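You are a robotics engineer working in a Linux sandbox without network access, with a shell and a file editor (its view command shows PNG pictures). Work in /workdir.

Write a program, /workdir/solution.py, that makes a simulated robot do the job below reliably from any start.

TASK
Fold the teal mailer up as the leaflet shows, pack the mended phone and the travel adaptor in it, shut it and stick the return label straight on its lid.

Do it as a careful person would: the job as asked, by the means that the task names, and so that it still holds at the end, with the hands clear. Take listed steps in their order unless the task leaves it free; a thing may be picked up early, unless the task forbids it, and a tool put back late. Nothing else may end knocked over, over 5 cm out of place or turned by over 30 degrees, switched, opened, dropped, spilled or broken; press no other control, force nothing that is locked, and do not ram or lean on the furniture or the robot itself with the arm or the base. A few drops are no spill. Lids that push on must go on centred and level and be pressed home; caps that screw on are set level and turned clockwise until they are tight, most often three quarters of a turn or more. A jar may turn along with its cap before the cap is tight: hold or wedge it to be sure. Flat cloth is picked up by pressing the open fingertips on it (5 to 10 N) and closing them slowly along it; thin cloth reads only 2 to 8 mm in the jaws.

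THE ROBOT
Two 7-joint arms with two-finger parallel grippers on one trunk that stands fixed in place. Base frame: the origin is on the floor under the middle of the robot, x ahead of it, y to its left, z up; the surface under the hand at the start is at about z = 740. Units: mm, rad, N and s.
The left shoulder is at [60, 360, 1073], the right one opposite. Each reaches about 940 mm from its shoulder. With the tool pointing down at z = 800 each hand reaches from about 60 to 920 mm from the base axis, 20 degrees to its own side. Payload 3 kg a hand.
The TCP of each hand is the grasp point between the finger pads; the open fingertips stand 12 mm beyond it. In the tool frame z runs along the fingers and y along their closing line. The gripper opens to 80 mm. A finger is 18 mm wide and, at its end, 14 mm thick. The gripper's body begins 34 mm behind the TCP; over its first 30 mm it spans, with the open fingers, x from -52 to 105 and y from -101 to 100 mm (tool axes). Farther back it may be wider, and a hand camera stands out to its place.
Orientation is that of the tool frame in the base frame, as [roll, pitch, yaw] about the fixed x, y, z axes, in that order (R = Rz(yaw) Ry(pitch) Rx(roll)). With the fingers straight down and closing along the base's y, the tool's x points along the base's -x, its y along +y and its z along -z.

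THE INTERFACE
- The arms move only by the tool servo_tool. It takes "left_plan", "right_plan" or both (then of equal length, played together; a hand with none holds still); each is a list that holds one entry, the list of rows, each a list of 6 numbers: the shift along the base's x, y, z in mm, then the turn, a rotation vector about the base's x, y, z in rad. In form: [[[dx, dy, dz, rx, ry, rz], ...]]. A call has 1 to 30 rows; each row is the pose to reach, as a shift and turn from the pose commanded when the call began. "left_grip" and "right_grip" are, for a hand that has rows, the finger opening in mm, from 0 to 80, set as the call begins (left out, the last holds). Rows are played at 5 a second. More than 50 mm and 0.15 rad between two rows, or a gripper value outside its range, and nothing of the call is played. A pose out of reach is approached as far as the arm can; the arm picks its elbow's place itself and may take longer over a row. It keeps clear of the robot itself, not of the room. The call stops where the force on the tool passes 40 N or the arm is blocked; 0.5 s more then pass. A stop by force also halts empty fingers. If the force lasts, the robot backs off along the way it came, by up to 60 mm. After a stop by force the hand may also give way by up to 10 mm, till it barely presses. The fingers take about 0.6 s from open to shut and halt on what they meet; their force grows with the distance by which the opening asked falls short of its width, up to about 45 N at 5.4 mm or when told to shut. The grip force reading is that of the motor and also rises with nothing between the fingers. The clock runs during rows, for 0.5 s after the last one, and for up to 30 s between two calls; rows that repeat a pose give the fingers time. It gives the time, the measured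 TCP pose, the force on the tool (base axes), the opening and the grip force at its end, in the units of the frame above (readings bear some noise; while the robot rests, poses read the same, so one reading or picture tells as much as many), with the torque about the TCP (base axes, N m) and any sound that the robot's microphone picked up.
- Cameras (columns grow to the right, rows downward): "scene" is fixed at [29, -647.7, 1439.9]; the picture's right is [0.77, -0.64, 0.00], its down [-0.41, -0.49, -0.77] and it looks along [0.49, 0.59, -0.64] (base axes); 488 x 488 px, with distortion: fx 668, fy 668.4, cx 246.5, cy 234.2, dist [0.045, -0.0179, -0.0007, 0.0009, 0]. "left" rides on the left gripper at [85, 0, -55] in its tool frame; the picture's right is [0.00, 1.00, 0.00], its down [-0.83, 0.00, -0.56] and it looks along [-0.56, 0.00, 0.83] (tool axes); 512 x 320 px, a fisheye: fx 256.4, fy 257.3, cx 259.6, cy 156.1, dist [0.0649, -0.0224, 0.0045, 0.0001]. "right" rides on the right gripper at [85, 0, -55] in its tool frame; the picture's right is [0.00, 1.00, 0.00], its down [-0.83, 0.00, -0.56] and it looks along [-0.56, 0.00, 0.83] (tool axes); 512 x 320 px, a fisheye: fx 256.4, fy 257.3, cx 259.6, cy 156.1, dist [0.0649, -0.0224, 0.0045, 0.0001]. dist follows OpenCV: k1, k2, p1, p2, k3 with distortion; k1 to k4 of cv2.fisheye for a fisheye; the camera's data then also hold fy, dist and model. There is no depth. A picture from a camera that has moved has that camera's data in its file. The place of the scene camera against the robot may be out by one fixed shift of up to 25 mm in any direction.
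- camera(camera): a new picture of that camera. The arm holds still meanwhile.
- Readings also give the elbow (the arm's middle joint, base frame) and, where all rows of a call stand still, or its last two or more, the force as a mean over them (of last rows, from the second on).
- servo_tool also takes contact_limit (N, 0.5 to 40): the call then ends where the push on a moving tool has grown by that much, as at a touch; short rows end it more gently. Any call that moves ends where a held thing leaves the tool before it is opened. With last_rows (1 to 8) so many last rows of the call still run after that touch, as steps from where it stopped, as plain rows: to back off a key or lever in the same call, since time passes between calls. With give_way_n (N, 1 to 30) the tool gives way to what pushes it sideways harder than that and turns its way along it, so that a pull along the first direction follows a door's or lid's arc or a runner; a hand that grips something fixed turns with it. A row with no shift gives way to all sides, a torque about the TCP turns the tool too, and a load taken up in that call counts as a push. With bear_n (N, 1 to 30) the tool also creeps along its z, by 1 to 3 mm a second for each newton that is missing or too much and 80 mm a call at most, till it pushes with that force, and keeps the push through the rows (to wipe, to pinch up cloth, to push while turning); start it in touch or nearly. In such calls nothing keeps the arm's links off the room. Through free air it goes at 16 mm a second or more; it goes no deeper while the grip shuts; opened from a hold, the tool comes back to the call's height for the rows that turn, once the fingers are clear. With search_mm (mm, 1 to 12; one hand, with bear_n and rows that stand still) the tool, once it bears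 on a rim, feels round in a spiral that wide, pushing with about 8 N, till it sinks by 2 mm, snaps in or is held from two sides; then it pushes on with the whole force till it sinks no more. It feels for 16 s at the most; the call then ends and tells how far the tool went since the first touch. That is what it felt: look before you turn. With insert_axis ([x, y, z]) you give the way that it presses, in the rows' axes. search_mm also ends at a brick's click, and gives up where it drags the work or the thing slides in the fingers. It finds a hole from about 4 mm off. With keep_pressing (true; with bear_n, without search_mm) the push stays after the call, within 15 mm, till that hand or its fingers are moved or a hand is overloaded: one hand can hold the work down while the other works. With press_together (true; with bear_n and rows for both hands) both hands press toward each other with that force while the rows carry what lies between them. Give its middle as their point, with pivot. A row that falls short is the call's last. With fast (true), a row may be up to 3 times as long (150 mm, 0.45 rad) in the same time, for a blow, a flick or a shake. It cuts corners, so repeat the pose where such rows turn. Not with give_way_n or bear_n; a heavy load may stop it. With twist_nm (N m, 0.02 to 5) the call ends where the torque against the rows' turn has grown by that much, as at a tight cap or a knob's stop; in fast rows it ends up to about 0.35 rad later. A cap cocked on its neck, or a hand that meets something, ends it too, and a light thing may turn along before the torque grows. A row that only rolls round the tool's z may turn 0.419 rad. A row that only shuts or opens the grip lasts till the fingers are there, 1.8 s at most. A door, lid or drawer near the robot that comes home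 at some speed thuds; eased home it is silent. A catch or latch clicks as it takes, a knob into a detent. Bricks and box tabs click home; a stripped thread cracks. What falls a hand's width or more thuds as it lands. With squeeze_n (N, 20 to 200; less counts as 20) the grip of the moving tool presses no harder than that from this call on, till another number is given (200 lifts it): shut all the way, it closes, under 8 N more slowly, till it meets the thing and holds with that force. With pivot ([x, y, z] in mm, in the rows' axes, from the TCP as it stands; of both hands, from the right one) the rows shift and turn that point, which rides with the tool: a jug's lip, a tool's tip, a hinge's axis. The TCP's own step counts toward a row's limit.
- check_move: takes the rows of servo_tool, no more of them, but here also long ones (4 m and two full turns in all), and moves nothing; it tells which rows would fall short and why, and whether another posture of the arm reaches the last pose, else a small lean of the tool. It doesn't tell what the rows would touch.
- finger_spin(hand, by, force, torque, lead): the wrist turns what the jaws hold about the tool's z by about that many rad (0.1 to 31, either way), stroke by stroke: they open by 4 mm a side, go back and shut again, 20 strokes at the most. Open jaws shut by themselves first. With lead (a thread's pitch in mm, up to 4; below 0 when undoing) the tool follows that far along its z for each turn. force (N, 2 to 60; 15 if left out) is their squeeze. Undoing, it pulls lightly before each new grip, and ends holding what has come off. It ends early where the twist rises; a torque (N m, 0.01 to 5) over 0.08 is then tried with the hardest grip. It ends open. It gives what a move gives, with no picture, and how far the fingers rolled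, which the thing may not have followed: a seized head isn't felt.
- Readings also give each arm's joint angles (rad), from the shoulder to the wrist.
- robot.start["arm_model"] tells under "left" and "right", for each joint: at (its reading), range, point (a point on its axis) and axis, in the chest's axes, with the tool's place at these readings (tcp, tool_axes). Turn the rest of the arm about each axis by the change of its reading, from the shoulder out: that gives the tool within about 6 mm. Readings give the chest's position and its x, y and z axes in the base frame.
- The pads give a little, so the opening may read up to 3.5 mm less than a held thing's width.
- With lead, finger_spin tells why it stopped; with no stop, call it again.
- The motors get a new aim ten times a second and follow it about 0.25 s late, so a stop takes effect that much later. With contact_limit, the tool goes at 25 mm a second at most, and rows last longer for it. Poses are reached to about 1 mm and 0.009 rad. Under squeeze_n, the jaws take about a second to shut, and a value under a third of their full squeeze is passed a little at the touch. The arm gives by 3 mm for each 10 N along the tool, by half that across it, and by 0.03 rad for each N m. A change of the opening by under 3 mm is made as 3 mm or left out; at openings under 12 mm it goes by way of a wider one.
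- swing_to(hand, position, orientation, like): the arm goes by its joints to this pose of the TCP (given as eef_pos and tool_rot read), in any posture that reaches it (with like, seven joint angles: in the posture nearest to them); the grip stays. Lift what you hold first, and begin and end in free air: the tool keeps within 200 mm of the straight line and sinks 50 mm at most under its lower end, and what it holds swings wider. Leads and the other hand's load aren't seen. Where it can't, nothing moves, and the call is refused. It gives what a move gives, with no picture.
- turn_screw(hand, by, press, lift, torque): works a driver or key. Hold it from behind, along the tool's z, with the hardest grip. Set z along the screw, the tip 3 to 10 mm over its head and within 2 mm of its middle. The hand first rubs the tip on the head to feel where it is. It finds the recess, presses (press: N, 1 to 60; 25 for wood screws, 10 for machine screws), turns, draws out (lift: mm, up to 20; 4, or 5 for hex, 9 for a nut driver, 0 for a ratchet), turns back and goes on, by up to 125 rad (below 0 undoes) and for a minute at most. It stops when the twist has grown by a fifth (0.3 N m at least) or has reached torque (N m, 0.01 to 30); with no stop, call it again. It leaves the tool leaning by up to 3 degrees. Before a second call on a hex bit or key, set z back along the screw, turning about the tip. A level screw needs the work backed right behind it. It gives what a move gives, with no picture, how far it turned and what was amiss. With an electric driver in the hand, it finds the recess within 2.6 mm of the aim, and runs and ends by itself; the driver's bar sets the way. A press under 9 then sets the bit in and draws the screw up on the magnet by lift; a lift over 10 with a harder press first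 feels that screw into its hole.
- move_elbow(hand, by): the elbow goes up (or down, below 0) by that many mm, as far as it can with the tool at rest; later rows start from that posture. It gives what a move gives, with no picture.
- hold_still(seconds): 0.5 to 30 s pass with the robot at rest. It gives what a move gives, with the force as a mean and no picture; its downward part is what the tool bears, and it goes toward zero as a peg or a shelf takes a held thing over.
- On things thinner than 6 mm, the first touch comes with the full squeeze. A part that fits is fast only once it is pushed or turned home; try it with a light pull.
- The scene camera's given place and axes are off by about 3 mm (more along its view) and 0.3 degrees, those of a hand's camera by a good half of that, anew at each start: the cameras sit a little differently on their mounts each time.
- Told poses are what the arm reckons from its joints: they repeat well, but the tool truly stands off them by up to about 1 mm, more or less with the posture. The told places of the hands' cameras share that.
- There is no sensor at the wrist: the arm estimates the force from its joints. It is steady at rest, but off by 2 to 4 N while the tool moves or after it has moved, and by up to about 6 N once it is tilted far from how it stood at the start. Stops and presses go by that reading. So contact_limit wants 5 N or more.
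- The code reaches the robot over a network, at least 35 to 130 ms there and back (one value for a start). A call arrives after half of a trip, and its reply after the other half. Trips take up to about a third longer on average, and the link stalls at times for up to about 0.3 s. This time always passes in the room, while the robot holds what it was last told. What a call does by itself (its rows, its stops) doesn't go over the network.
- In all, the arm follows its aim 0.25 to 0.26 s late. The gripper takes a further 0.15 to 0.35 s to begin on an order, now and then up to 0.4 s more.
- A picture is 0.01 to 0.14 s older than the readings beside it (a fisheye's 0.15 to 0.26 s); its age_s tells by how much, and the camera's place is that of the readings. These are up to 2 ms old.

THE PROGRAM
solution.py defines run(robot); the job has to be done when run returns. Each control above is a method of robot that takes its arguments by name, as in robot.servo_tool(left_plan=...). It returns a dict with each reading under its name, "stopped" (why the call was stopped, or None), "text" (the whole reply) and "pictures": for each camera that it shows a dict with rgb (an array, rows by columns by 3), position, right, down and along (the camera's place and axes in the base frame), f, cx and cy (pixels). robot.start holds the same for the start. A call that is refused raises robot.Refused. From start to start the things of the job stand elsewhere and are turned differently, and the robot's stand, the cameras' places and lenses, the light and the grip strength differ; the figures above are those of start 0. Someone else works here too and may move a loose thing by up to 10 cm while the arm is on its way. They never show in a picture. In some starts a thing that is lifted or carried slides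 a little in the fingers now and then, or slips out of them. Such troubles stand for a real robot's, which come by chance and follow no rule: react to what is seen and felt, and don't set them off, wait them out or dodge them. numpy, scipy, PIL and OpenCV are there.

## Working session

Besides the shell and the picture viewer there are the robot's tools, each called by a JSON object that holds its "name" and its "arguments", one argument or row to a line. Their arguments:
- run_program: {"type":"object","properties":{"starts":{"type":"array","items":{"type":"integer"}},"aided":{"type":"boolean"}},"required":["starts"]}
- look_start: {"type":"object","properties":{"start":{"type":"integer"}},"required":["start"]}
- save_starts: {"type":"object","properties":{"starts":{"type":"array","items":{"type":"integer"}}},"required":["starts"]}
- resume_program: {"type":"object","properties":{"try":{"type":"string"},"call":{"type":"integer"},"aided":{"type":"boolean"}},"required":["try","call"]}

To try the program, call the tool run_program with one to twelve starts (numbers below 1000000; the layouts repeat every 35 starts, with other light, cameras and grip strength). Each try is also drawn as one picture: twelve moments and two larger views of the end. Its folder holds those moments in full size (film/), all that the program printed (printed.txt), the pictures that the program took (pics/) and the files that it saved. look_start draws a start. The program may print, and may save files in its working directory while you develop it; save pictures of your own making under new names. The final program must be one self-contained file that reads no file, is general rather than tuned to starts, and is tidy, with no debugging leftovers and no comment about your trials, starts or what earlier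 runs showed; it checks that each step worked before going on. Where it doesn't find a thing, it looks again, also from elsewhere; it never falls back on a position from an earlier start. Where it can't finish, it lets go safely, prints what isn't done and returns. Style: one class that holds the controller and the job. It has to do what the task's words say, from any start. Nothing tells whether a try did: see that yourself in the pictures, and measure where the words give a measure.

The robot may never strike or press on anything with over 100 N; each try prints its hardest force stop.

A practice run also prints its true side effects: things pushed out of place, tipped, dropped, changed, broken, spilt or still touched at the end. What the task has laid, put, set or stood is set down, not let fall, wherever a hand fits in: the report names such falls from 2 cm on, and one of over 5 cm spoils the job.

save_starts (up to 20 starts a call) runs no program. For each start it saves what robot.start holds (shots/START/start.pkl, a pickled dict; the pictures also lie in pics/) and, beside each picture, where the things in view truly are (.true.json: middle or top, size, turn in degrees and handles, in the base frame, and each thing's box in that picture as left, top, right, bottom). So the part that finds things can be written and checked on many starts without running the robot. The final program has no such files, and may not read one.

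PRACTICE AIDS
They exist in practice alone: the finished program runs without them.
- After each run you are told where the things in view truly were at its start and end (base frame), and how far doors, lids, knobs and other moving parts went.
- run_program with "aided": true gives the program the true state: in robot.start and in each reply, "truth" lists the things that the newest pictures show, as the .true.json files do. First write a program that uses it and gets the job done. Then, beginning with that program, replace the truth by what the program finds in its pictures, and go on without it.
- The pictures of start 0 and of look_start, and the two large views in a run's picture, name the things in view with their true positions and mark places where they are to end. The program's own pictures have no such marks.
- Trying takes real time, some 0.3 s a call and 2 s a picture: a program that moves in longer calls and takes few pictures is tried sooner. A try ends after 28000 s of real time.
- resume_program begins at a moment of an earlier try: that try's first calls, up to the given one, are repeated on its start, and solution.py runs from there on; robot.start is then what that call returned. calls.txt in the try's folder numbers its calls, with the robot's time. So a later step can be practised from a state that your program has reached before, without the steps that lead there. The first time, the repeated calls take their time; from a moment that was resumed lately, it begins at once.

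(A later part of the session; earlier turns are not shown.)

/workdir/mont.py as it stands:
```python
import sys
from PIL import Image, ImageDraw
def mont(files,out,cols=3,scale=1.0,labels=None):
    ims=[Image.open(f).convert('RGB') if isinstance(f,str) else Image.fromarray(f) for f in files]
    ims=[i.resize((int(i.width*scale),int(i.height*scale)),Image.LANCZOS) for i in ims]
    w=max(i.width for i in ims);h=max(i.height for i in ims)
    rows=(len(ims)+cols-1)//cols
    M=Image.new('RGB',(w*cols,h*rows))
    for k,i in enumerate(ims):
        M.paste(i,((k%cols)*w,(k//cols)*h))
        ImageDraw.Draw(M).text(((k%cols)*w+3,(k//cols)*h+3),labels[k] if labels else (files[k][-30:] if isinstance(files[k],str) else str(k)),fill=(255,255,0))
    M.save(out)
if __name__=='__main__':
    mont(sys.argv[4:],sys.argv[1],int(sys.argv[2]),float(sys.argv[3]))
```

View /workdir/v/a.png

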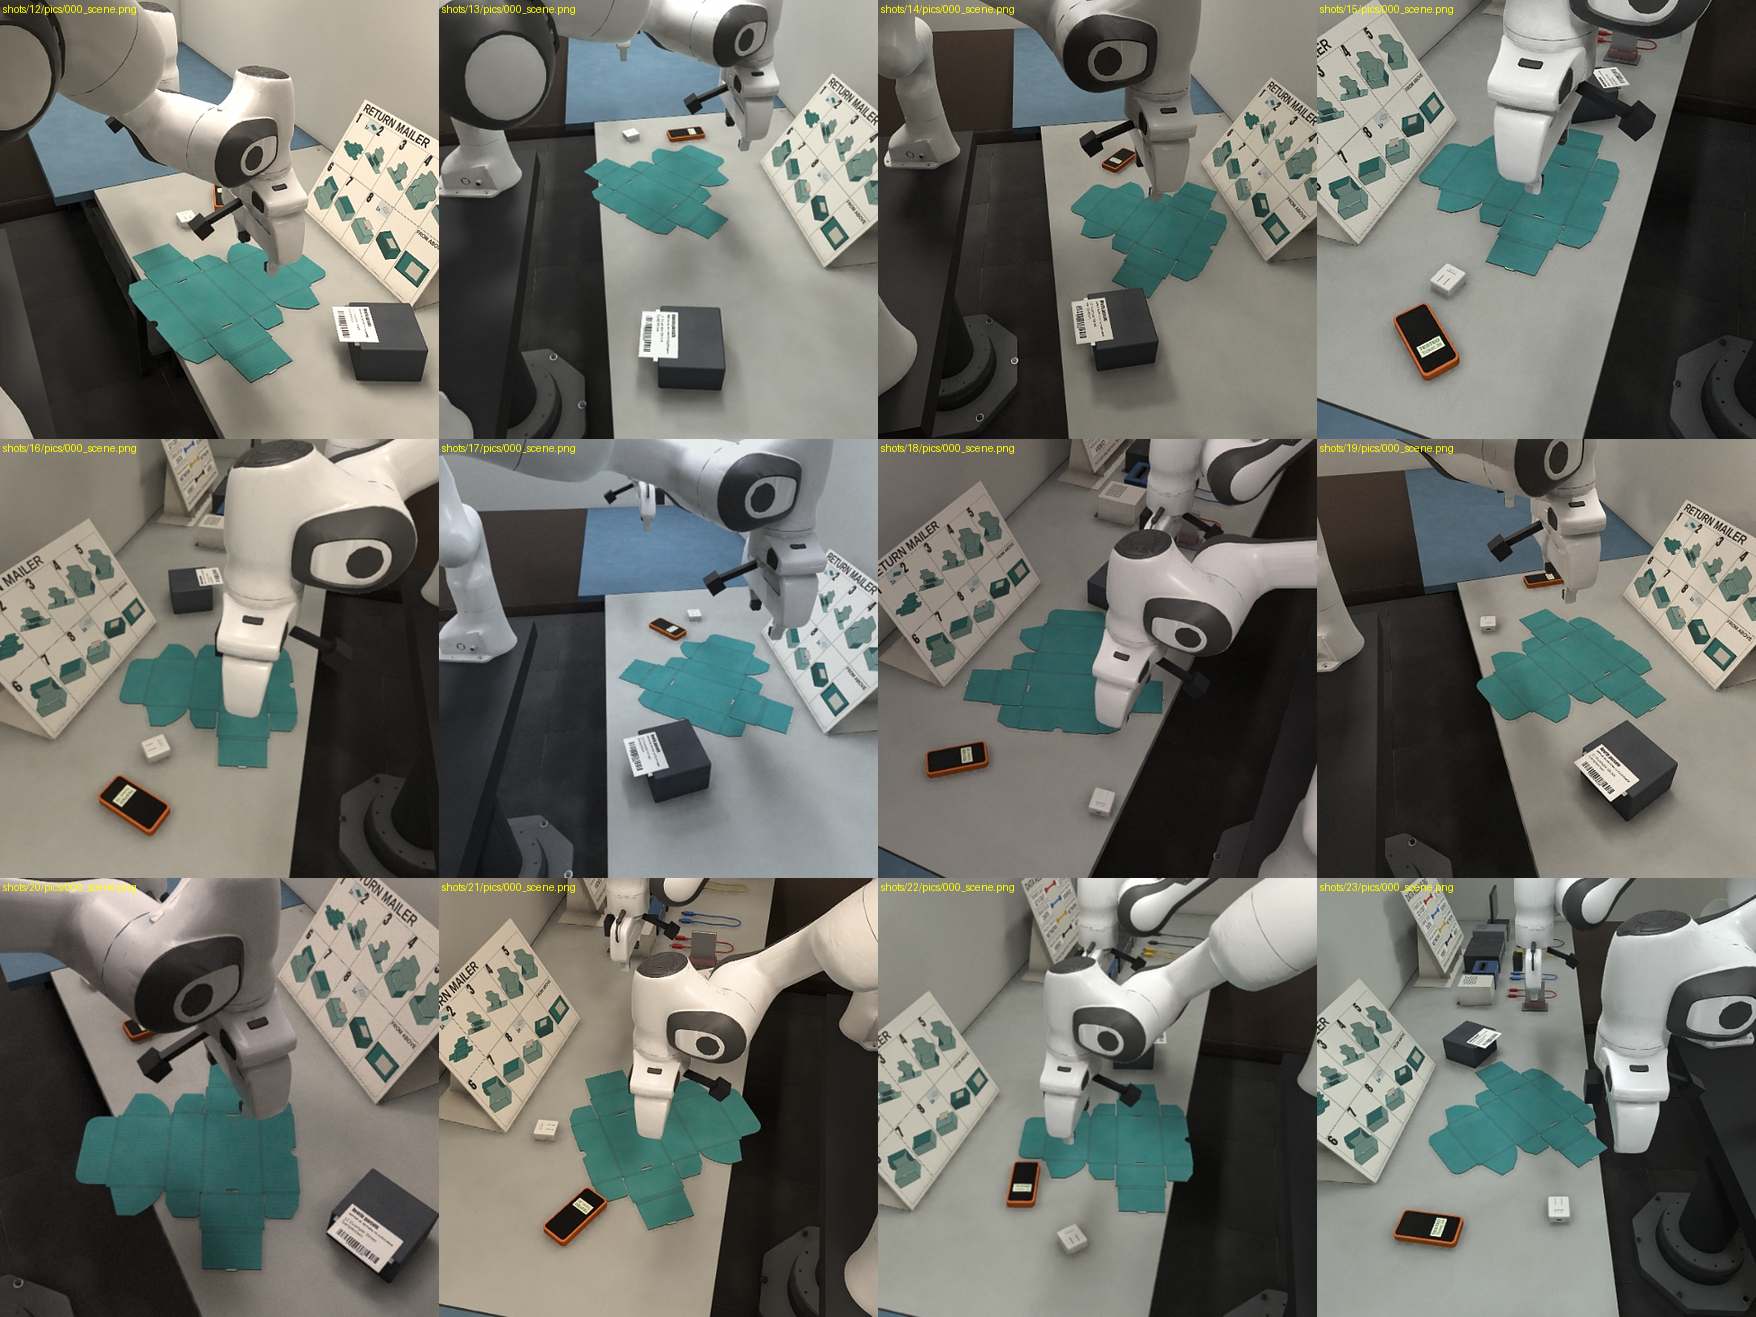

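```bash
cd /workdir; cat > lib0.py <<'E'
import numpy as np, cv2, pickle, json
from scipy.spatial.transform import Rotation as Rot
from PIL import Image
def Rm(rpy): return Rot.from_euler('xyz',rpy).as_matrix()
def rv(v): return Rot.from_rotvec(v).as_matrix()
def Rz(a): return rv([0,0,a])
def Ry(a): return rv([0,a,0])
def Rx(a): return rv([a,0,0])
DOWN=np.diag([-1.,1,-1])
D=np.pi/180
class B:
    def __init__(s,robot):
        s.r=robot; s.last=robot.start; s.n=0
    def pose(s,h): return np.array(s.last[h+'_eef_pos'],float),Rm(s.last[h+'_tool_rot'])
    def go(s,step=45,astep=0.14,grip={},hold=0,**kw):
        T={h:kw.pop(h) for h in('left','right') if h in kw}
        while True:
            n=1;d={}
            for h,(p,R) in T.items():
                p0,R0=s.pose(h)
                dp=np.array(p,float)-p0; w=Rot.from_matrix(R@R0.T).as_rotvec()
                d[h]=(dp,w); n=max(n,int(np.ceil(np.linalg.norm(dp)/step)),int(np.ceil(np.linalg.norm(w)/astep)))
            m=min(n,30-hold)
            a={}
            for h,(dp,w) in d.items():
                rows=[[float(x) for x in np.r_[dp,w]*(i+1)/n] for i in range(m)]
                a[h+'_plan']=[rows+[rows[-1]]*hold]
                if h in grip: a[h+'_grip']=grip[h]
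            s.last=s.r.servo_tool(**a,**kw)
            if m==n or s.last['stopped']: break
        if s.last['stopped']: print('STOPPED',s.last['stopped'])
        return s.last
    def snap(s,c,name=None):
        r=s.r.camera(camera=c); p=r['pictures'][c]
        if name: pickle.dump((p,r.get('truth')),open(name+'.pkl','wb'))
        return p
E
cat > e1.py <<'E'
def run(robot):
    b=B(robot)
    print(robot.start.keys())
    r=b.go(left=([450,450,1050],DOWN),right=([720,-100,1000],Ry(-25*D)@DOWN))
    print(r['text']); print(r.keys(), r['pictures'].keys())
    b.snap('right','l1')
    for i,y in enumerate([-130,0,100]):
        b.go(right=([800,y,930],Ry(-25*D)@DOWN)); b.snap('right','l2%d'%i)
    b.go(right=([600,-60,950],Ry(34*D)@DOWN)); b.snap('right','m1')
    b.snap('scene','s1')
    r=b.snap('left','s2')
    print(robot.camera(camera='left'))
E
cat lib0.py e1.py > solution.py
```

```text
(no output)
```

{"name": "run_program", "arguments": {
  "starts": [0],
  "aided": true
}}

```text
start 0: the program ran to its end; ended at 10 s after 13 calls; force stops 0; side effects: none; picture: runs/003_start0/film.png
truly, at the start (base frame, mm): teal mailer middle [532.0, -63.0, 741.0], turned -57.0 degrees; mended phone middle [590.0, 217.0, 748.0], turned 65.0 degrees; teal mailer inside top [535.0, -61.0, 743.0], turned -57.0 degrees; travel adaptor middle [414.0, 291.0, 751.0], turned 74.0 degrees; return label middle [414.0, -383.0, 815.0], turned -66.0 degrees; teal mailer right inner wall middle [636.0, -221.0, 741.0], turned to -0.0 degrees (shut 90.0, open 0.0); teal mailer right wall top middle [617.0, -193.0, 741.0], turned to -0.0 degrees (shut 90.0, open 0.0); teal mailer left inner wall middle [428.0, 94.0, 741.0], turned to -0.0 degrees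 (shut 90.0, open 0.0); teal mailer right outer wall middle [598.0, -164.0, 741.0], turned to -0.0 degrees (shut 90.0, open 0.0); teal mailer left lid wing middle [614.0, 110.0, 741.0], turned to 0.0 degrees (shut 90.0, open 0.0); label feeder middle [460.0, -362.0, 777.0], turned -66.0 degrees; teal mailer right front ear middle [523.0, -198.0, 741.0], turned to -0.0 degrees (shut 90.0, open 0.0); teal mailer left back ear middle [541.0, 71.0, 741.0], turned to 0.0 degrees (shut 90.0, open 0.0); teal mailer left wall top middle [447.0, 66.0, 741.0], turned to -0.0 degrees (shut 90.0, open 0.0); teal mailer right back ear middle [659.0, -109.0, 741.0], turned to 0.0 degrees (shut 90.0, open 0.0); teal mailer left outer wall middle [466.0, 37.0, 741.0], turned to -0.0 degrees (shut 90.0, open 0.0)
truly, at the end (base frame, mm): teal mailer middle [532.0, -63.0, 741.0], turned -57.0 degrees; mended phone middle [590.0, 217.0, 748.0], turned 65.0 degrees; teal mailer inside top [535.0, -61.0, 743.0], turned -57.0 degrees; travel adaptor middle [414.0, 291.0, 751.0], turned 74.0 degrees; return label middle [414.0, -383.0, 815.0], turned -66.0 degrees; teal mailer back wall middle [601.0, -18.0, 741.0], turned to -0.0 degrees (shut 90.0, open 0.0); teal mailer right back ear middle [659.0, -109.0, 741.0], turned to 0.0 degrees (shut 90.0, open 0.0); teal mailer right outer wall middle [598.0, -164.0, 741.0], turned to -0.0 degrees (shut 90.0, open 0.0); teal mailer lid middle [669.0, 27.0, 741.0], turned to -0.0 degrees (shut 90.0, open 0.0); teal mailer right lid wing middle [724.0, -57.0, 741.0], turned to 0.0 degrees (shut 90.0, open 0.0); teal mailer right wall top middle [617.0, -193.0, 741.0], turned to -0.0 degrees (shut 90.0, open 0.0); teal mailer left back ear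 middle [541.0, 71.0, 741.0], turned to 0.0 degrees (shut 90.0, open 0.0); teal mailer front wall middle [463.0, -109.0, 741.0], turned to 0.0 degrees (shut 90.0, open 0.0); teal mailer right front ear middle [523.0, -198.0, 741.0], turned to -0.0 degrees (shut 90.0, open 0.0); teal mailer right inner wall middle [636.0, -221.0, 741.0], turned to -0.0 degrees (shut 90.0, open 0.0); teal mailer left outer wall middle [466.0, 37.0, 741.0], turned to -0.0 degrees (shut 90.0, open 0.0)
truly, parts that move: teal mailer right inner wall turns from 90 (shut) to 0 (open) degrees: -0 at the start, -0 to -0 on the way, -0 at the end; teal mailer right wall top turns from 90 (shut) to 0 (open) degrees: -0 at the start, -0 to -0 on the way, -0 at the end; teal mailer left inner wall turns from 90 (shut) to 0 (open) degrees: -0 at the start, -0 to -0 on the way, -0 at the end; teal mailer right outer wall turns from 90 (shut) to 0 (open) degrees: -0 at the start, -0 to -0 on the way, -0 at the end; teal mailer left lid wing turns from 90 (shut) to 0 (open) degrees: 0 at the start, 0 to 0 on the way, 0 at the end; teal mailer right front ear turns from 90 (shut) to 0 (open) degrees: -0 at the start, -0 to -0 on the way, -0 at the end; teal mailer left back ear turns from 90 (shut) to 0 (open) degrees: 0 at the start, 0 to 0 on the way, 0 at the end; teal mailer left wall top turns from 90 (shut) to 0 (open) degrees: -0 at the start, -0 to -0 on the way, -0 at the end
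0, 741.0], 'now': -0.0, 'shut_open': [90.0, 0.0]}, {'name': 'teal mailer left back ear', 'centre': [541.0, 71.0, 741.0], 'handles': [[528.0, 83.0, 741.0]], 'moves': 'turns', 'axis': [0.84, 0.55, 0.0], 'pivot': [555.0, 53.0, 741.0], 'now': 0.0, 'shut_open': [90.0, 0.0]}, {'name': 'teal mailer front wall', 'centre': [463.0, -109.0, 741.0], 'moves': 'turns', 'axis': [-0.55, 0.84, 0.0], 'pivot': [489.0, -92.0, 741.0], 'now': 0.0, 'shut_open': [90.0, 0.0]}, {'name': 'teal mailer right front ear', 'centre': [523.0, -198.0, 741.0], 'handles': [[535.0, -210.0, 741.0]], 'moves': 'turns', 'axis': [-0.84, -0.55, 0.0], 'pivot': [508.0, -180.0, 741.0], 'now': -0.0, 'shut_open': [90.0, 0.0]}, {'name': 'teal mailer right inner wall', 'centre': [636.0, -221.0, 741.0], 'handles': [[648.0, -241.0, 741.0]], 'moves': 'turns', 'axis': [-0.84, -0.55, 0.0], 'pivot': [619.0, -196.0, 741.0], 'now': -0.0, 'shut_open': [90.0, 0.0]}, {'name': 'teal mailer left outer wall', 'centre': [466.0, 37.0, 741.0], 'moves': 'turns', 'axis': [0.84, 0.55, 0.0], 'pivot': [483.0, 10.0, 741.0], 'now': -0.0, 'shut_open': [90.0, 0.0]}], 'pictures': {'left': {'position': array([ 365.4,  448.7, 1104.9]), 'right': array([ 1.6e-03,  1.0e+00, -3.0e-04]), 'down': array([ 0.8274, -0.0011,  0.5616]), 'along': array([ 0.5616, -0.0011, -0.8274]), 'f': 256.4, 'cx': 259.6, 'cy': 156.1, 'fy': 257.3, 'dist': array([ 0.0649, -0.0224,  0.0045,  0.0001]), 'model': 'fisheye', 'age_s': 0.185, 'rgb': array([[[ 50,  47,  42],
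        [ 51,  47,  43],
        [ 49,  46,  43],
        ...,
        [150, 171, 181],
        [149, 170, 181],
        [150, 170, 180]],

       [[ 51,  47,  43],
        [ 51,  47,  44],
        [ 50,  47,  43],
        ...,
        [149, 170, 180],
        [148, 170, 180],
        [149, 170, 179]],

       [[ 51,  48,  43],
        [ 52,  49,  45],
        [ 51,  47,  44],
        ...,
        [147, 169, 179],
        [148, 170, 179],
        [149, 172, 180]],

       ...,

       [[  0,   0,   0],
        [ 10,   7,   4],
        [ 70,  62,  57],
        ...,
        [173, 158, 144],
        [175, 159, 144],
        [173, 157, 143]],

       [[  0,   0,   0],
        [  0,   0,   0],
        [  8,   3,   0],
        ...,
        [173, 158, 143],
        [174, 159, 145],
        [174, 158, 144]],

       [[  0,   0,   0],
        [  0,   0,   0],
        [  0,   0,   0],
        ...,
        [171, 157, 142],
        [173, 158, 145],
        [175, 159, 145]]], shape=(320, 512, 3), dtype=uint8)}}}
```

```bash
cd /workdir; ls -R runs/003_start0; head -c 3500 runs/003_start0/printed.txt; cat runs/003_start0/calls.txt
```

```text
runs/003_start0:
calls.txt
film
film.png
l1.pkl
l20.pkl
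l21.pkl
l22.pkl
m1.pkl
pics
printed.txt
s1.pkl
s2.pkl
solution.py

runs/003_start0/film:
00_0s.png
01_0s.png
02_6s.png
03_6s.png
04_6s.png
05_6s.png
06_10s.png
07_10s.png
08_10s.png
09_10s.png
10_10s.png
11_10s.png

runs/003_start0/pics:
000_left.json
000_left.png
000_right.json
000_right.png
000_scene.json
000_scene.png
002_right.json
002_right.png
004_right.json
004_right.png
007_right.json
007_right.png
009_right.json
009_right.png
011_right.json
011_right.png
012_scene.json
012_scene.png
013_left.json
013_left.png
014_left.json
014_left.png
dict_keys(['stopped', 'text', 'clock', 'left_eef_pos', 'left_tool_rot', 'left_ft_force', 'left_ft_torque', 'left_width', 'left_grasp_force', 'left_joint angles', 'left_elbow', 'right_eef_pos', 'right_tool_rot', 'right_ft_force', 'right_ft_torque', 'right_width', 'right_grasp_force', 'right_joint angles', 'right_elbow', 'chest position', 'chest axes', 'truth', 'pictures', 'arm_model'])
clock: 2.3
left_eef_pos: [451.0, 449.1, 1050.0]
left_tool_rot: [3.141, 0.0, 3.142]
left_ft_force: [-0.3, 1.7, 1.6]
left_ft_torque: [-0.19, 0.15, 0.17]
left_width: 79.9
left_grasp_force: 0.0
left_joint angles: [-0.063, -0.428, -0.154, 2.564, -0.075, 1.004, -0.164]
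left_elbow: [2.0, 368.7, 1393.9]
right_eef_pos: [720.8, -101.5, 999.6]
right_tool_rot: [3.14, 0.433, -3.14]
right_ft_force: [-0.5, 0.0, 0.1]
right_ft_torque: [0.01, 0.06, 0.16]
right_width: 79.9
right_grasp_force: 0.1
right_joint angles: [0.321, 0.398, 0.068, 1.845, -0.368, 0.522, 0.661]
right_elbow: [245.7, -291.9, 1332.0]
left joints allow a turn about the tool's z of: [4.189, -3.142]
right joints allow a turn about the tool's z of: [2.269, -4.712]
chest position: [-0.1, 0.2, 1073.1]
chest axes: [[1.0, 0.0, 0.0001], [0.0, 1.0, -0.0001], [-0.0001, 0.0001, 1.0]]
dict_keys(['stopped', 'text', 'clock', 'left_eef_pos', 'left_tool_rot', 'left_ft_force', 'left_ft_torque', 'left_width', 'left_grasp_force', 'left_joint angles', 'left_elbow', 'right_eef_pos', 'right_tool_rot', 'right_ft_force', 'right_ft_torque', 'right_width', 'right_grasp_force', 'right_joint angles', 'right_elbow', "left joints allow a turn about the tool's z of", "right joints allow a turn about the tool's z of", 'chest position', 'chest axes', 'truth', 'pictures']) dict_keys([])
{'stopped': None, 'text': 'taken', 'taken': '', 'truth': [{'name': 'teal mailer', 'centre': [532.0, -63.0, 741.0], 'size': [176.0, 103.0, 3.0], 'yaw': -57.0, 'tilt': 0, 'foot_top_z': [740.0, 743.0]}, {'name': 'mended phone', 'centre': [590.0, 217.0, 748.0], 'size': [57.0, 120.0, 16.0], 'yaw': 65.0, 'tilt': 0, 'foot_top_z': [740.0, 756.0]}, {'name': 'teal mailer inside', 'top': [535.0, -61.0, 743.0], 'size': [132.0, 76.0], 'yaw': -57.0}, {'name': 'travel adaptor', 'centre': [414.0, 291.0, 751.0], 'size': [42.0, 46.0, 22.0], 'yaw': 74.0, 'tilt': 0, 'foot_top_z': [740.0, 762.0]}, {'name': 'return label', 'centre': [414.0, -383.0, 815.0], 'size': [88.0, 64.0, 0.0], 'yaw': -66.0, 'tilt': 0, 'foot_top_z': [815.0, 816.0]}, {'name': 'teal mailer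 back wall', 'centre': [601.0, -18.0, 741.0], 'moves': 'turns', 'axis': [0.55, -0.84, 0.0], 'pivot': [575.0, -35.0, 741.0], 'now': -0.0, 'shut_open': [90.0, 0.0]}, {'name': 'teal mailer right back ear', 'centre': [659.0, -109.0, 741.0], 'handles': [[665.0, -125.0, 741.0]], 'moves': 'turns', 'axis': [-0.84, -0.55, 0.0], 'pivot': [648.0, -88.0, 741.0], 'now': 0.0, 'shut_open': [90.0, 0.0]}, {'name': 'teal mailer right outer wall', 'centre': [598.0, -164.0, 741.0], 'moves': 'turns', 'axis': [-0.84, -0.55, 0.0], 'pivot': [580.0, -137.0, 741.0], 'now': -0.0, 'shut_open': [90.0, 0.0]}, {'name': 'teal mailer lid', 'centre': [669.0, 27.0, 741.0], 'moves': 'turns', 'axis': [0.55, -0.84, 0.0], 'pivot': [627.0, -1.0, 741.0], 'now': -0.0, 'shut_open': [90.0, 0.0]}, {'name': 'teal mailer right lid wing', 'centre': [724.0, -57.0, 741.0], 'handles': [[745.0, -71.0, 741.0]], 'moves': 'turns', 'axis': [-0.84, -0.55, 0.0], 'pivot': [710.0, -38.0, 741.0], 'now': 0.0, 'shut_open': [90.0, 0.0]}, {'name': 'teal mailer right wall top', 'centre': [611 2.3 s servo_tool
2 2.4 s camera
3 4.3 s servo_tool
4 4.3 s camera
5 5.5 s servo_tool
6 5.5 s camera
7 7.7 s servo_tool
8 7.7 s camera
9 10.0 s servo_tool
10 10.0 s camera
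11 10.1 s camera
12 10.2 s camera
13 10.2 s camera
```

```bash
cd /workdir; python3 - <<'E'
from PIL import Image
import mont
R='runs/003_start0/pics/'
import numpy as np
ims=[np.array(Image.open(R+f).rotate(180)) for f in ['002_right.png','004_right.png','007_right.png','009_right.png']]
mont.mont(ims,'v/a.png',2,1.9)
E
```

```text
(no output)
```

View /workdir/v/a.png

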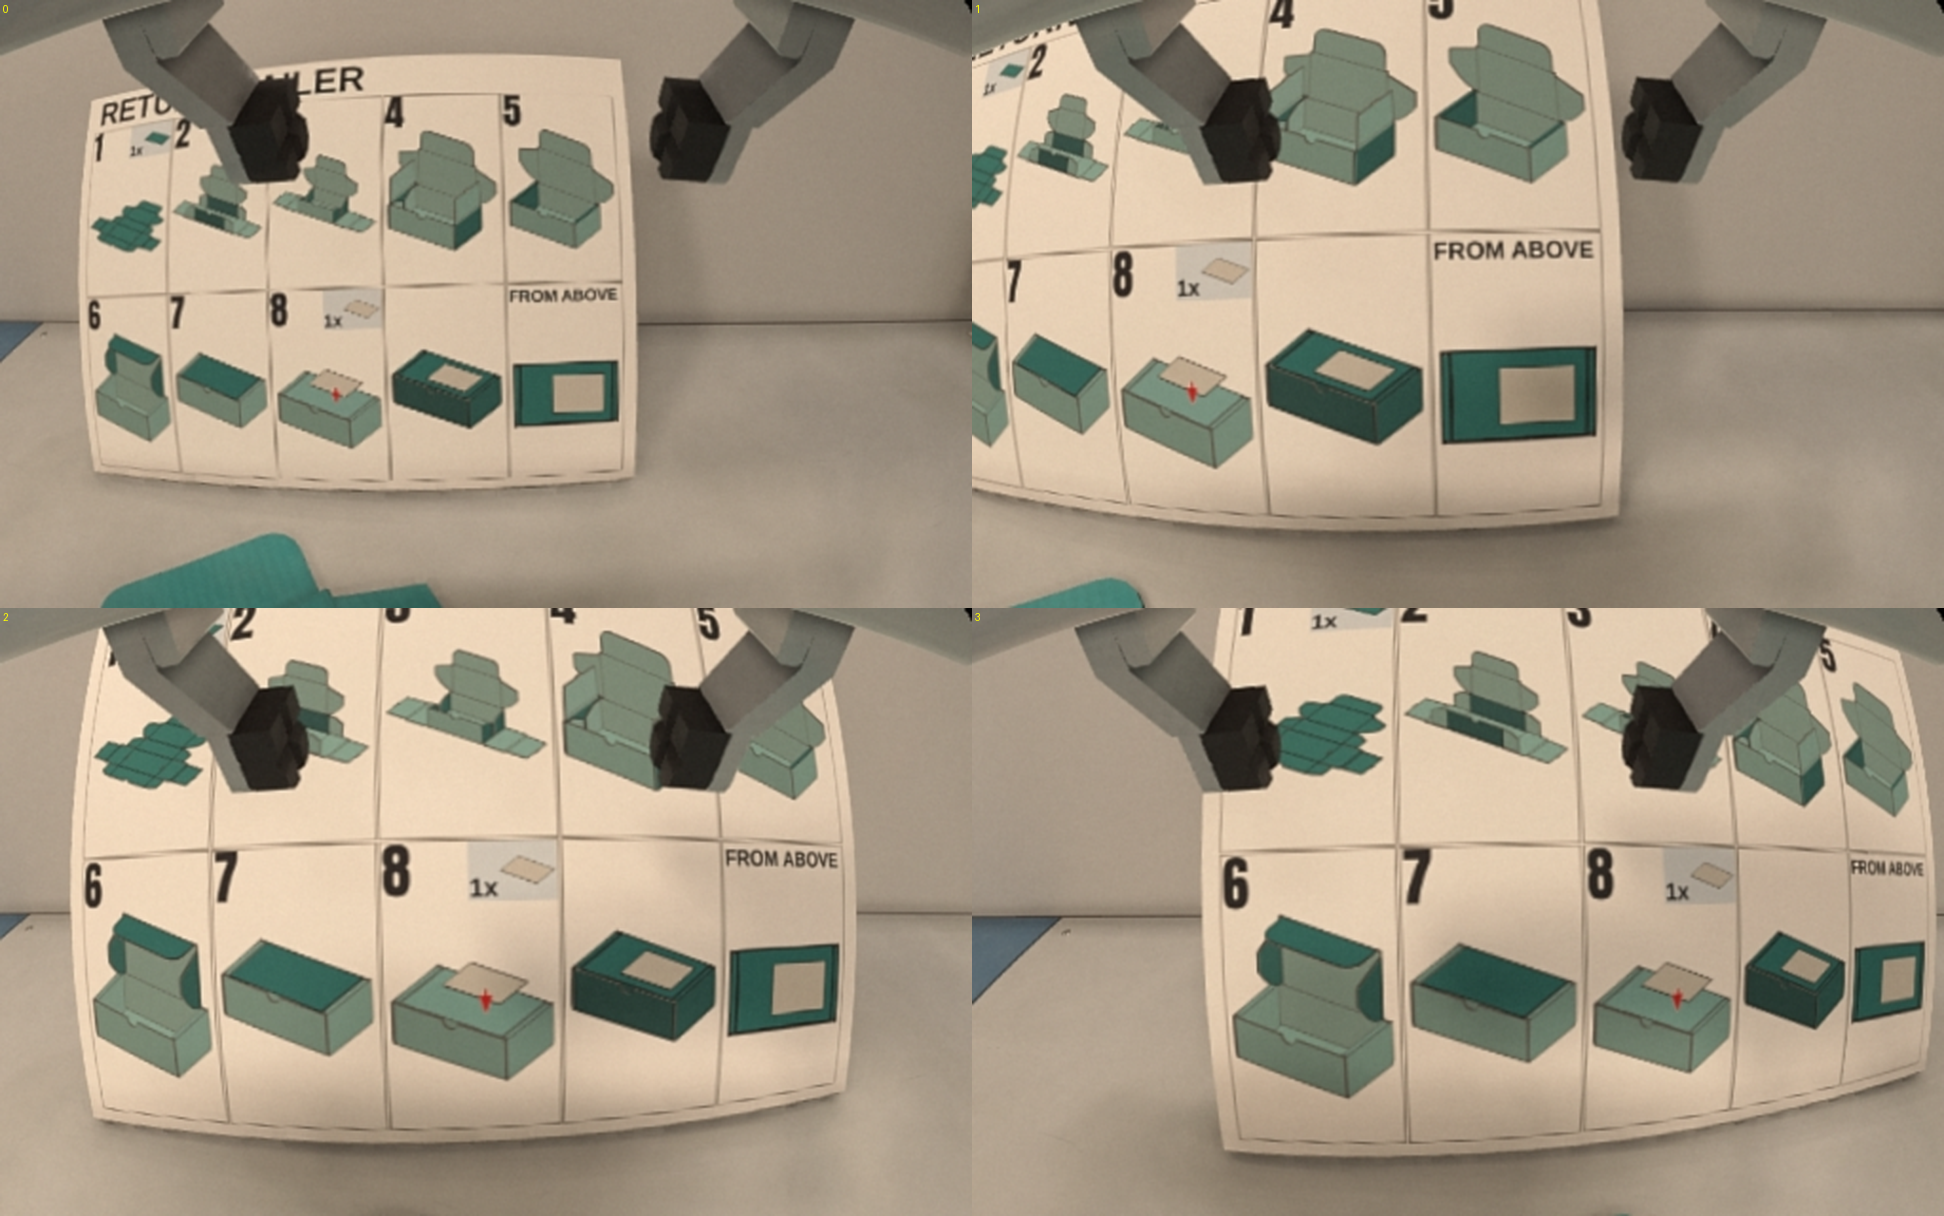

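```bash
cd /workdir; cat > vis.py <<'E'
import numpy as np, cv2, pickle, json
from PIL import Image, ImageDraw
def project(c,P):
    P=np.asarray(P,float); d=P-np.asarray(c['position'])
    x=d@np.asarray(c['right']); y=d@np.asarray(c['down']); z=d@np.asarray(c['along'])
    k=c['dist']
    if c['model']=='fisheye':
        r=np.hypot(x,y)+1e-9; t=np.arctan2(r,z); t2=t*t
        td=t*(1+t2*(k[0]+t2*(k[1]+t2*(k[2]+t2*k[3]))))
        u,v=x/r*td,y/r*td
    else:
        a,b=x/z,y/z; r2=a*a+b*b; g=1+r2*(k[0]+r2*(k[1]+r2*k[4]))
        u=a*g+2*k[2]*a*b+k[3]*(r2+2*a*a); v=b*g+k[2]*(r2+2*b*b)+2*k[3]*a*b
    return np.stack([c['cx']+c['f']*u,c['cy']+c['fy']*v],-1)
def ortho(c,o,ex,ey,xr,yr,res=0.5):
    xs=np.arange(xr[0],xr[1],res); ys=np.arange(yr[1],yr[0],-res)
    X,Y=np.meshgrid(xs,ys)
    P=np.asarray(o,float)+X[...,None]*np.asarray(ex)+Y[...,None]*np.asarray(ey)
    uv=project(c,P).astype(np.float32)
    return cv2.remap(c['rgb'],uv[...,0],uv[...,1],cv2.INTER_CUBIC)
def grid(im,xr,yr,res,step=20):
    I=Image.fromarray(im); d=ImageDraw.Draw(I,'RGBA')
    for x in range(int(np.ceil(xr[0]/step))*step,int(xr[1]),step):
        u=(x-xr[0])/res; d.line([(u,0),(u,I.height)],fill=(255,255,0,50)); d.text((u+2,2),str(x),fill=(255,0,0))
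    for y in range(int(np.ceil(yr[0]/step))*step,int(yr[1]),step):
        v=(yr[1]-y)/res; d.line([(0,v),(I.width,v)],fill=(255,255,0,50)); d.text((2,v),str(y),fill=(255,0,0))
    return np.array(I)
def loadpic(f):
    c=json.load(open(f[:-4]+'.json')); c['rgb']=np.array(Image.open(f).convert('RGB')); return c
E
python3 - <<'E'
from vis import *
import collections
acc=collections.defaultdict(list)
for s in range(35):
    th={}
    for c in ['scene','left','right']:
        for t in json.load(open(f'shots/{s}/pics/000_{c}.true.json'))['things']: th[t['name']]=t
    m=th['teal mailer']; a=np.radians(m['yaw']); R=np.array([[np.cos(a),-np.sin(a),0],[np.sin(a),np.cos(a),0],[0,0,1]])
    for n,t in th.items():
        if n.startswith('teal mailer '):
            for k in['centre','pivot','top']:
                if k in t: acc[n,k].append(R.T@(np.array(t[k])-m['centre']))
            if 'handles' in t: acc[n,'h'].append(R.T@(np.array(t['handles'][0])-m['centre']))
            if 'axis' in t: acc[n,'axis'].append(R.T@np.array(t['axis']))
for k in sorted(acc): print(k,np.round(np.mean(acc[k],0),1),np.round(np.std(acc[k],0),1),len(acc[k]))
c,t=pickle.load(open('runs/003_start0/m1.pkl','rb'))
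a=np.radians(-56.8)
xr=(-230,230);yr=(-140,300)
im=ortho(c,[532,-63,743],[np.cos(a),np.sin(a),0],[-np.sin(a),np.cos(a),0],xr,yr,0.35)
Image.fromarray(grid(im,xr,yr,0.35)).save('v/a.png')
E
```

```text
('teal mailer back wall', 'axis') [1. 0. 0.] [0. 0. 0.] 24
('teal mailer back wall', 'centre') [-0.  83.1  0. ] [0.7 0.4 0. ] 24
('teal mailer back wall', 'pivot') [-0.1 51.5  0. ] [0.5 0.4 0. ] 24
('teal mailer front wall', 'axis') [-1. -0.  0.] [0. 0. 0.] 20
('teal mailer front wall', 'centre') [  0.  -82.6   0. ] [0.4 0.3 0. ] 20
('teal mailer front wall', 'pivot') [ -0.1 -51.5   0. ] [0.3 0.4 0. ] 20
('teal mailer inside', 'top') [-0.  4.  2.] [0.3 0.4 0. ] 35
('teal mailer left back ear', 'axis') [0. 1. 0.] [0. 0. 0.] 23
('teal mailer left back ear', 'centre') [-107.5   81.6    0. ] [0.6 0.7 0. ] 23
('teal mailer left back ear', 'h') [-124.4   77.7    0. ] [0.5 0.8 0. ] 23
('teal mailer left back ear', 'pivot') [-84.9  83.7   0. ] [0.6 0.7 0. ] 23
('teal mailer left front ear', 'axis') [-0.  1.  0.] [0. 0. 0.] 18
('teal mailer left front ear', 'centre') [-107.4  -81.8    0. ] [0.4 0.6 0. ] 18
('teal mailer left front ear', 'h') [-124.3  -77.7    0. ] [0.5 0.7 0. ] 18
('teal mailer left front ear', 'pivot') [-84.8 -83.9   0. ] [0.6 0.5 0. ] 18
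('teal mailer left inner wall', 'axis') [-0.  1.  0.] [0. 0. 0.] 27
('teal mailer left inner wall', 'centre') [-188.9   -0.2    0. ] [0.4 1.  0. ] 27
('teal mailer left inner wall', 'h') [-2.123e+02 -2.000e-01  0.000e+00] [0.4 1.1 0. ] 27
('teal mailer left inner wall', 'pivot') [-1.581e+02 -1.000e-01  0.000e+00] [0.3 0.9 0. ] 27
('teal mailer left lid wing', 'axis') [0. 1. 0.] [0. 0. 0.] 20
('teal mailer left lid wing', 'centre') [-100.1  164.3    0. ] [0.9 0.7 0. ] 20
('teal mailer left lid wing', 'h') [-122.9  174.1    0. ] [0.9 0.7 0. ] 20
('teal mailer left lid wing', 'pivot') [-76.9 162.8   0. ] [0.9 0.6 0. ] 20
('teal mailer left outer wall', 'axis') [0. 1. 0.] [0. 0. 0.] 21
('teal mailer left outer wall', 'centre') [-1.2e+02  1.0e-01  0.0e+00] [0.4 0.8 0. ] 21
('teal mailer left outer wall', 'pivot') [-88.4   0.1   0. ] [0.3 0.6 0. ] 21
('teal mailer left wall top', 'axis') [-0.  1.  0.] [0. 0. 0.] 28
('teal mailer left wall top', 'centre') [-1.549e+02 -1.000e-01  0.000e+00] [0.4 0.9 0. ] 28
('teal mailer left wall top', 'pivot') [-1.513e+02 -1.000e-01  0.000e+00] [0.4 0.9 0. ] 28
('teal mailer lid', 'axis') [1. 0. 0.] [0. 0. 0.] 18
('teal mailer lid', 'centre') [ -0.2 164.4   0. ] [1.  0.5 0. ] 18
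('teal mailer lid', 'pivot') [-1.000e-01  1.145e+02  0.000e+00] [0.8 0.3 0. ] 18
('teal mailer right back ear', 'axis') [ 0. -1.  0.] [0. 0. 0.] 27
('teal mailer right back ear', 'centre') [107.3  81.7   0. ] [0.5 0.5 0. ] 27
('teal mailer right back ear', 'h') [124.3  77.9   0. ] [0.6 0.7 0. ] 27
('teal mailer right back ear', 'pivot') [84.8 83.8  0. ] [0.5 0.4 0. ] 27
('teal mailer right front ear', 'axis') [ 0. -1.  0.] [0. 0. 0.] 23
('teal mailer right front ear', 'centre') [107.6 -81.4   0. ] [0.6 0.6 0. ] 23
('teal mailer right front ear', 'h') [124.3 -77.6   0. ] [0.5 0.6 0. ] 23
('teal mailer right front ear', 'pivot') [ 84.9 -83.7   0. ] [0.5 0.4 0. ] 23
('teal mailer right inner wall', 'axis') [ 0. -1.  0.] [0. 0. 0.] 25
('teal mailer right inner wall', 'centre') [188.8   0.    0. ] [0.4 0.9 0. ] 25
('teal mailer right inner wall', 'h') [2.123e+02 1.000e-01 0.000e+00] [0.3 1.  0. ] 25
('teal mailer right inner wall', 'pivot') [1.581e+02 1.000e-01 0.000e+00] [0.4 0.8 0. ] 25
('teal mailer right lid wing', 'axis') [ 0. -1.  0.] [0. 0. 0.] 19
('teal mailer right lid wing', 'centre') [ 99.9 164.6   0. ] [0.9 0.6 0. ] 19
('teal mailer right lid wing', 'h') [122.8 174.3   0. ] [0.9 0.6 0. ] 19
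('teal mailer right lid wing', 'pivot') [ 76.8 163.    0. ] [0.9 0.6 0. ] 19
('teal mailer right outer wall', 'axis') [ 0. -1.  0.] [0. 0. 0.] 26
('teal mailer right outer wall', 'centre') [1.201e+02 1.000e-01 0.000e+00] [0.5 0.7 0. ] 26
('teal mailer right outer wall', 'pivot') [88.2  0.   0. ] [0.4 0.6 0. ] 26
('teal mailer right wall top', 'axis') [ 0. -1.  0.] [0. 0. 0.] 25
('teal mailer right wall top', 'centre') [1.548e+02 1.000e-01 0.000e+00] [0.4 0.8 0. ] 25
('teal mailer right wall top', 'pivot') [1.513e+02 1.000e-01 0.000e+00] [0.3 0.8 0. ] 25
('teal mailer tuck flap', 'axis') [ 1. -0.  0.] [0. 0. 0.] 14
('teal mailer tuck flap', 'centre') [ -0.3 242.    0. ] [1.2 0.4 0. ] 14
('teal mailer tuck flap', 'h') [ -0.3 262.2   0. ] [1.6 0.4 0. ] 14
('teal mailer tuck flap', 'pivot') [-2.000e-01  2.141e+02  0.000e+00] [1.2 0.4 0. ] 14
```

View /workdir/v/a.png

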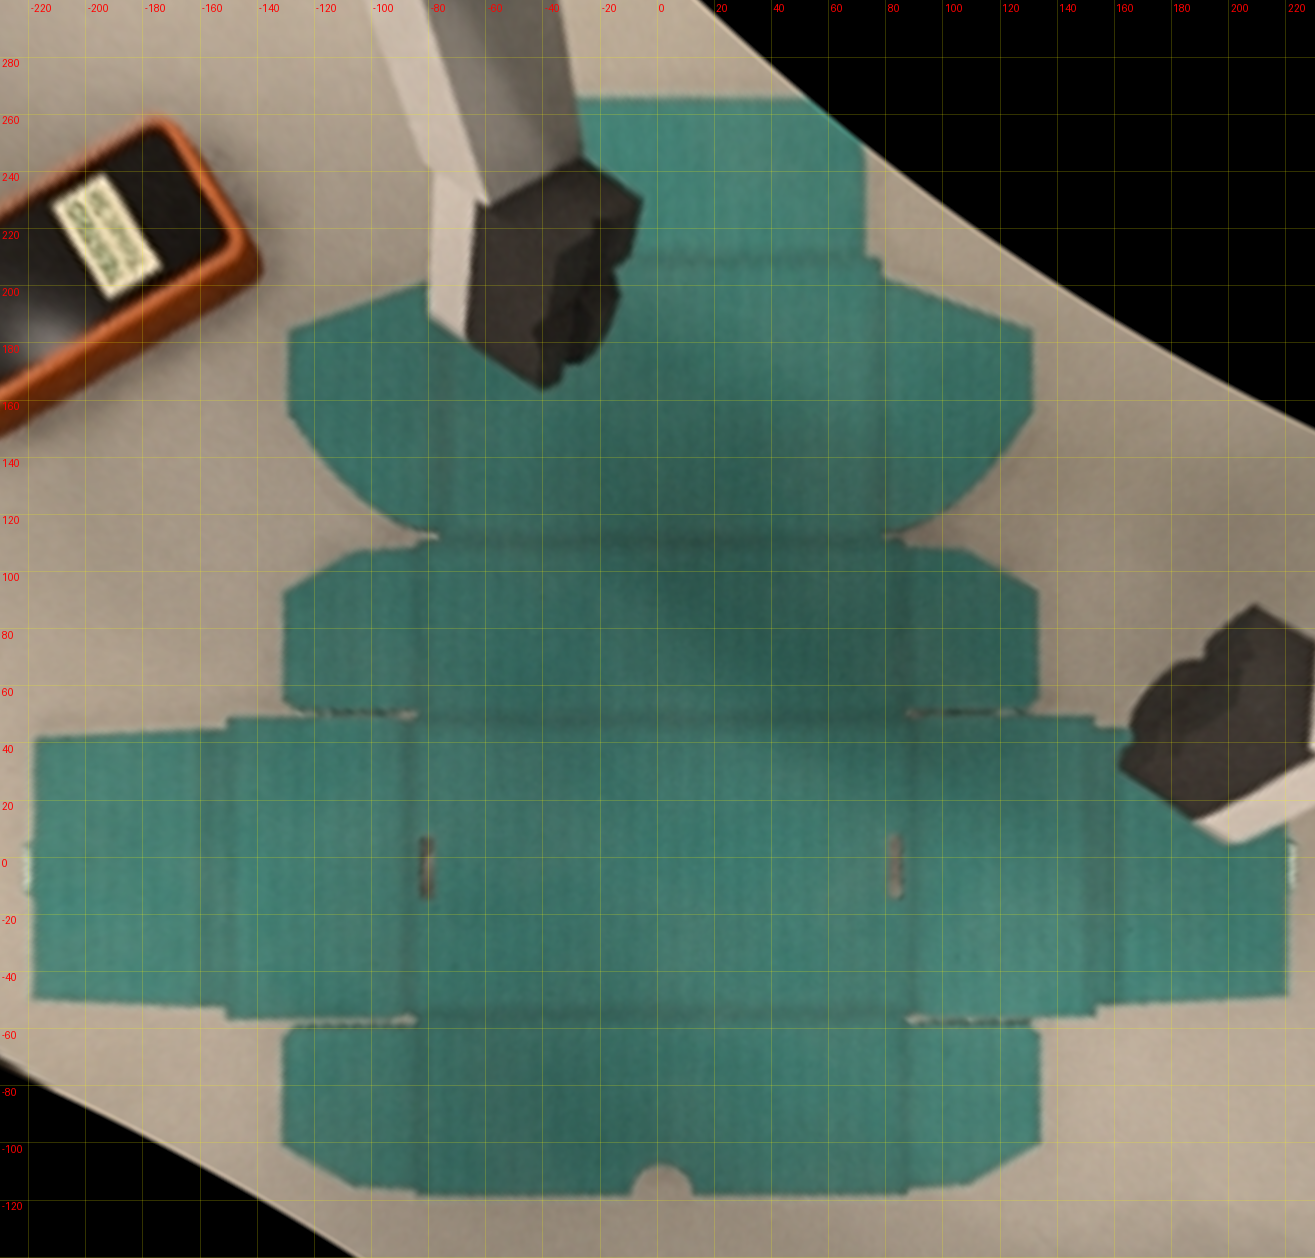

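```bash
cd /workdir; cat > lib0.py <<'E'
import numpy as np, cv2, pickle, json, time
from scipy.spatial.transform import Rotation as Rot
from PIL import Image
np.set_printoptions(precision=1,suppress=True,linewidth=200)
def Rm(rpy): return Rot.from_euler('xyz',rpy).as_matrix()
def rv(v): return Rot.from_rotvec(v).as_matrix()
D=np.pi/180
def Rz(a): return rv([0,0,a*D])
def Ry(a): return rv([0,a*D,0])
def Rx(a): return rv([a*D,0,0])
DOWN=np.diag([-1.,1,-1])
def V(*a): return np.array(a,float)
SH={'teal mailer ':'','front wall':'F','back wall':'B','left ':'l','right ':'r','front ear':'fe','back ear':'be','outer wall':'O','wall top':'T','inner wall':'I','lid wing':'W','tuck flap':'K','lid':'L'}
class B:
    def __init__(s,robot):
        s.r=robot; s.last=robot.start; s.n=0; s.cmd={h:s.pose(h) for h in('left','right')}
        s.th={}; s.note(robot.start); s.O=V(0,0,740); s.M=np.eye(3)
    def note(s,r):
        for t in r.get('truth') or []: s.th[t['name']]=t
    def frame(s):
        m=s.th['teal mailer']; s.O=V(m['centre'][0],m['centre'][1],740); s.M=Rz(m['yaw'])
    def W(s,p,R): return s.O+s.M@np.asarray(p,float), s.M@R
    def loc(s,h):
        p,R=s.pose(h); return s.M.T@(p-s.O), s.M.T@R
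    def pose(s,h): return np.array(s.last[h+'_eef_pos'],float),Rm(s.last[h+'_tool_rot'])
    def path(s,step=45,astep=0.14,grip={},hold=0,world=False,**kw):
        T={h:kw.pop(h) for h in('left','right') if h in kw}
        T={h:([w] if isinstance(w,tuple) else w) for h,w in T.items()}
        if not world: T={h:[s.W(*q) for q in w] for h,w in T.items()}
        rows={h:[] for h in T}; cur={h:s.cmd[h] for h in T}
        for k in range(max(len(w) for w in T.values())):
            n=1;d={}
            for h,w in T.items():
                p,R=w[min(k,len(w)-1)]; p0,R0=cur[h]
                dp=np.array(p,float)-p0; v=Rot.from_matrix(R@R0.T).as_rotvec(); d[h]=(p0,R0,dp,v)
                n=max(n,int(np.ceil(np.linalg.norm(dp)/step)),int(np.ceil(np.linalg.norm(v)/astep)))
            for h,(p0,R0,dp,v) in d.items():
                rows[h]+=[(p0+dp*(i+1)/n,rv(v*(i+1)/n)@R0) for i in range(n)]; cur[h]=rows[h][-1]
        for h in T: rows[h]+=[rows[h][-1]]*hold
        N=len(next(iter(rows.values()))); i=0
        while i<N:
            m=min(N-i,20 if N-i>30 else 30); a={}
            for h in T:
                p0,R0=s.cmd[h]
                while m>1 and max(Rot.from_matrix(R@R0.T).magnitude() for p,R in rows[h][i:i+m])>2.9: m-=1
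            for h in T:
                p0,R0=s.cmd[h]
                a[h+'_plan']=[[[float(x) for x in np.r_[p-p0,Rot.from_matrix(R@R0.T).as_rotvec()]] for p,R in rows[h][i:i+m]]]
                if h in grip: a[h+'_grip']=grip[h]
            s.last=s.r.servo_tool(**a,**kw); s.n+=1; i+=m
            for h in T: s.cmd[h]=rows[h][i-1]
            if s.last['stopped'] or 'bear_n' in kw:
                for h in T: s.cmd[h]=s.pose(h)
            ex=[l for l in s.last['text'].split('\n') if not l.startswith(('left','right','chest','clock'))]
            if ex: print('   #',s.n,ex)
            if s.last['stopped']: print('   STOPPED',s.n,s.last['stopped']); break
        return s.last
    def st(s,h,tag=''):
        p,R=s.loc(h); e=s.M.T@(s.pose(h)[0]-s.cmd[h][0])
        print(f'[{s.n}]',tag,h,'p',p,'err',e,'F',s.M.T@np.array(s.last[h+'_ft_force']),'w',s.last[h+'_width'])
    def snap(s,c,name=None):
        r=s.r.camera(camera=c); s.n+=1; p=r['pictures'][c]; s.note(r); s.tr=r.get('truth') or []
        if name: pickle.dump((p,r.get('truth')),open(name+'.pkl','wb'))
        return p
    def ang(s,*cams,tag=''):
        seen={}
        for c in cams:
            s.snap(c)
            for t in s.tr: seen[t['name']]=t
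        o=[]
        for n,t in sorted(seen.items()):
            if 'now' in t and abs(t['now'])>0.5:
                for a,b in SH.items(): n=n.replace(a,b)
                o.append(f"{n}={t['now']:.0f}")
        m=seen.get('teal mailer')
        print(f'[{s.n}]',tag,' '.join(o),'| base',(s.M.T@(np.array(m['centre'])-s.O),m['yaw'],m['tilt']) if m else None)
def tool(cam,tilt=0):
    """camera side points to azimuth cam (deg); tilt>0 swings the fingers toward the camera side"""
    return Rz(cam-180)@Ry(tilt)@DOWN
def tip(p,R,off=(0,0,12)): return (np.asarray(p,float)-R@np.asarray(off,float),R)
E
cat > e1.py <<'E'
def run(robot):
    b=B(robot); b.frame(); t0=time.time()
    RL=tool(-90); RR=tool(-90)
    RL=tool(0); RR=tool(180)
    b.path(left=tip([-120,0,120],tool(-90)),right=tip([240,0,120],tool(-90)),grip={'left':0,'right':0}); b.st('left'); b.st('right')
    b.path(left=tip([-60,0,20],tool(-90)),right=tip([240,0,20],tool(-90))); b.st('left'); b.st('right')
    b.ang('scene','left','right')
    for z in (6,4,3,2,1,0):
        b.path(left=tip([-60,0,z],tool(-90)),hold=2); b.st('left',z)
    for z in (4,2,1,0,-1,0):
        b.path(right=tip([245,25,z],tool(-90)),hold=2); b.st('right',z)
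    for x in (238,236,235,234,233,232):
        b.path(right=tip([x,25,0],tool(-90)),hold=2); b.st('right',x)
    for z in (3,6,10):
        b.path(right=tip([232,25,z],tool(-90)),hold=1); b.st('right',z); b.ang('right')
    b.ang('scene','left')
    print(time.time()-t0)
E
cat lib0.py e1.py > solution.py
```

```text
(no output)
```

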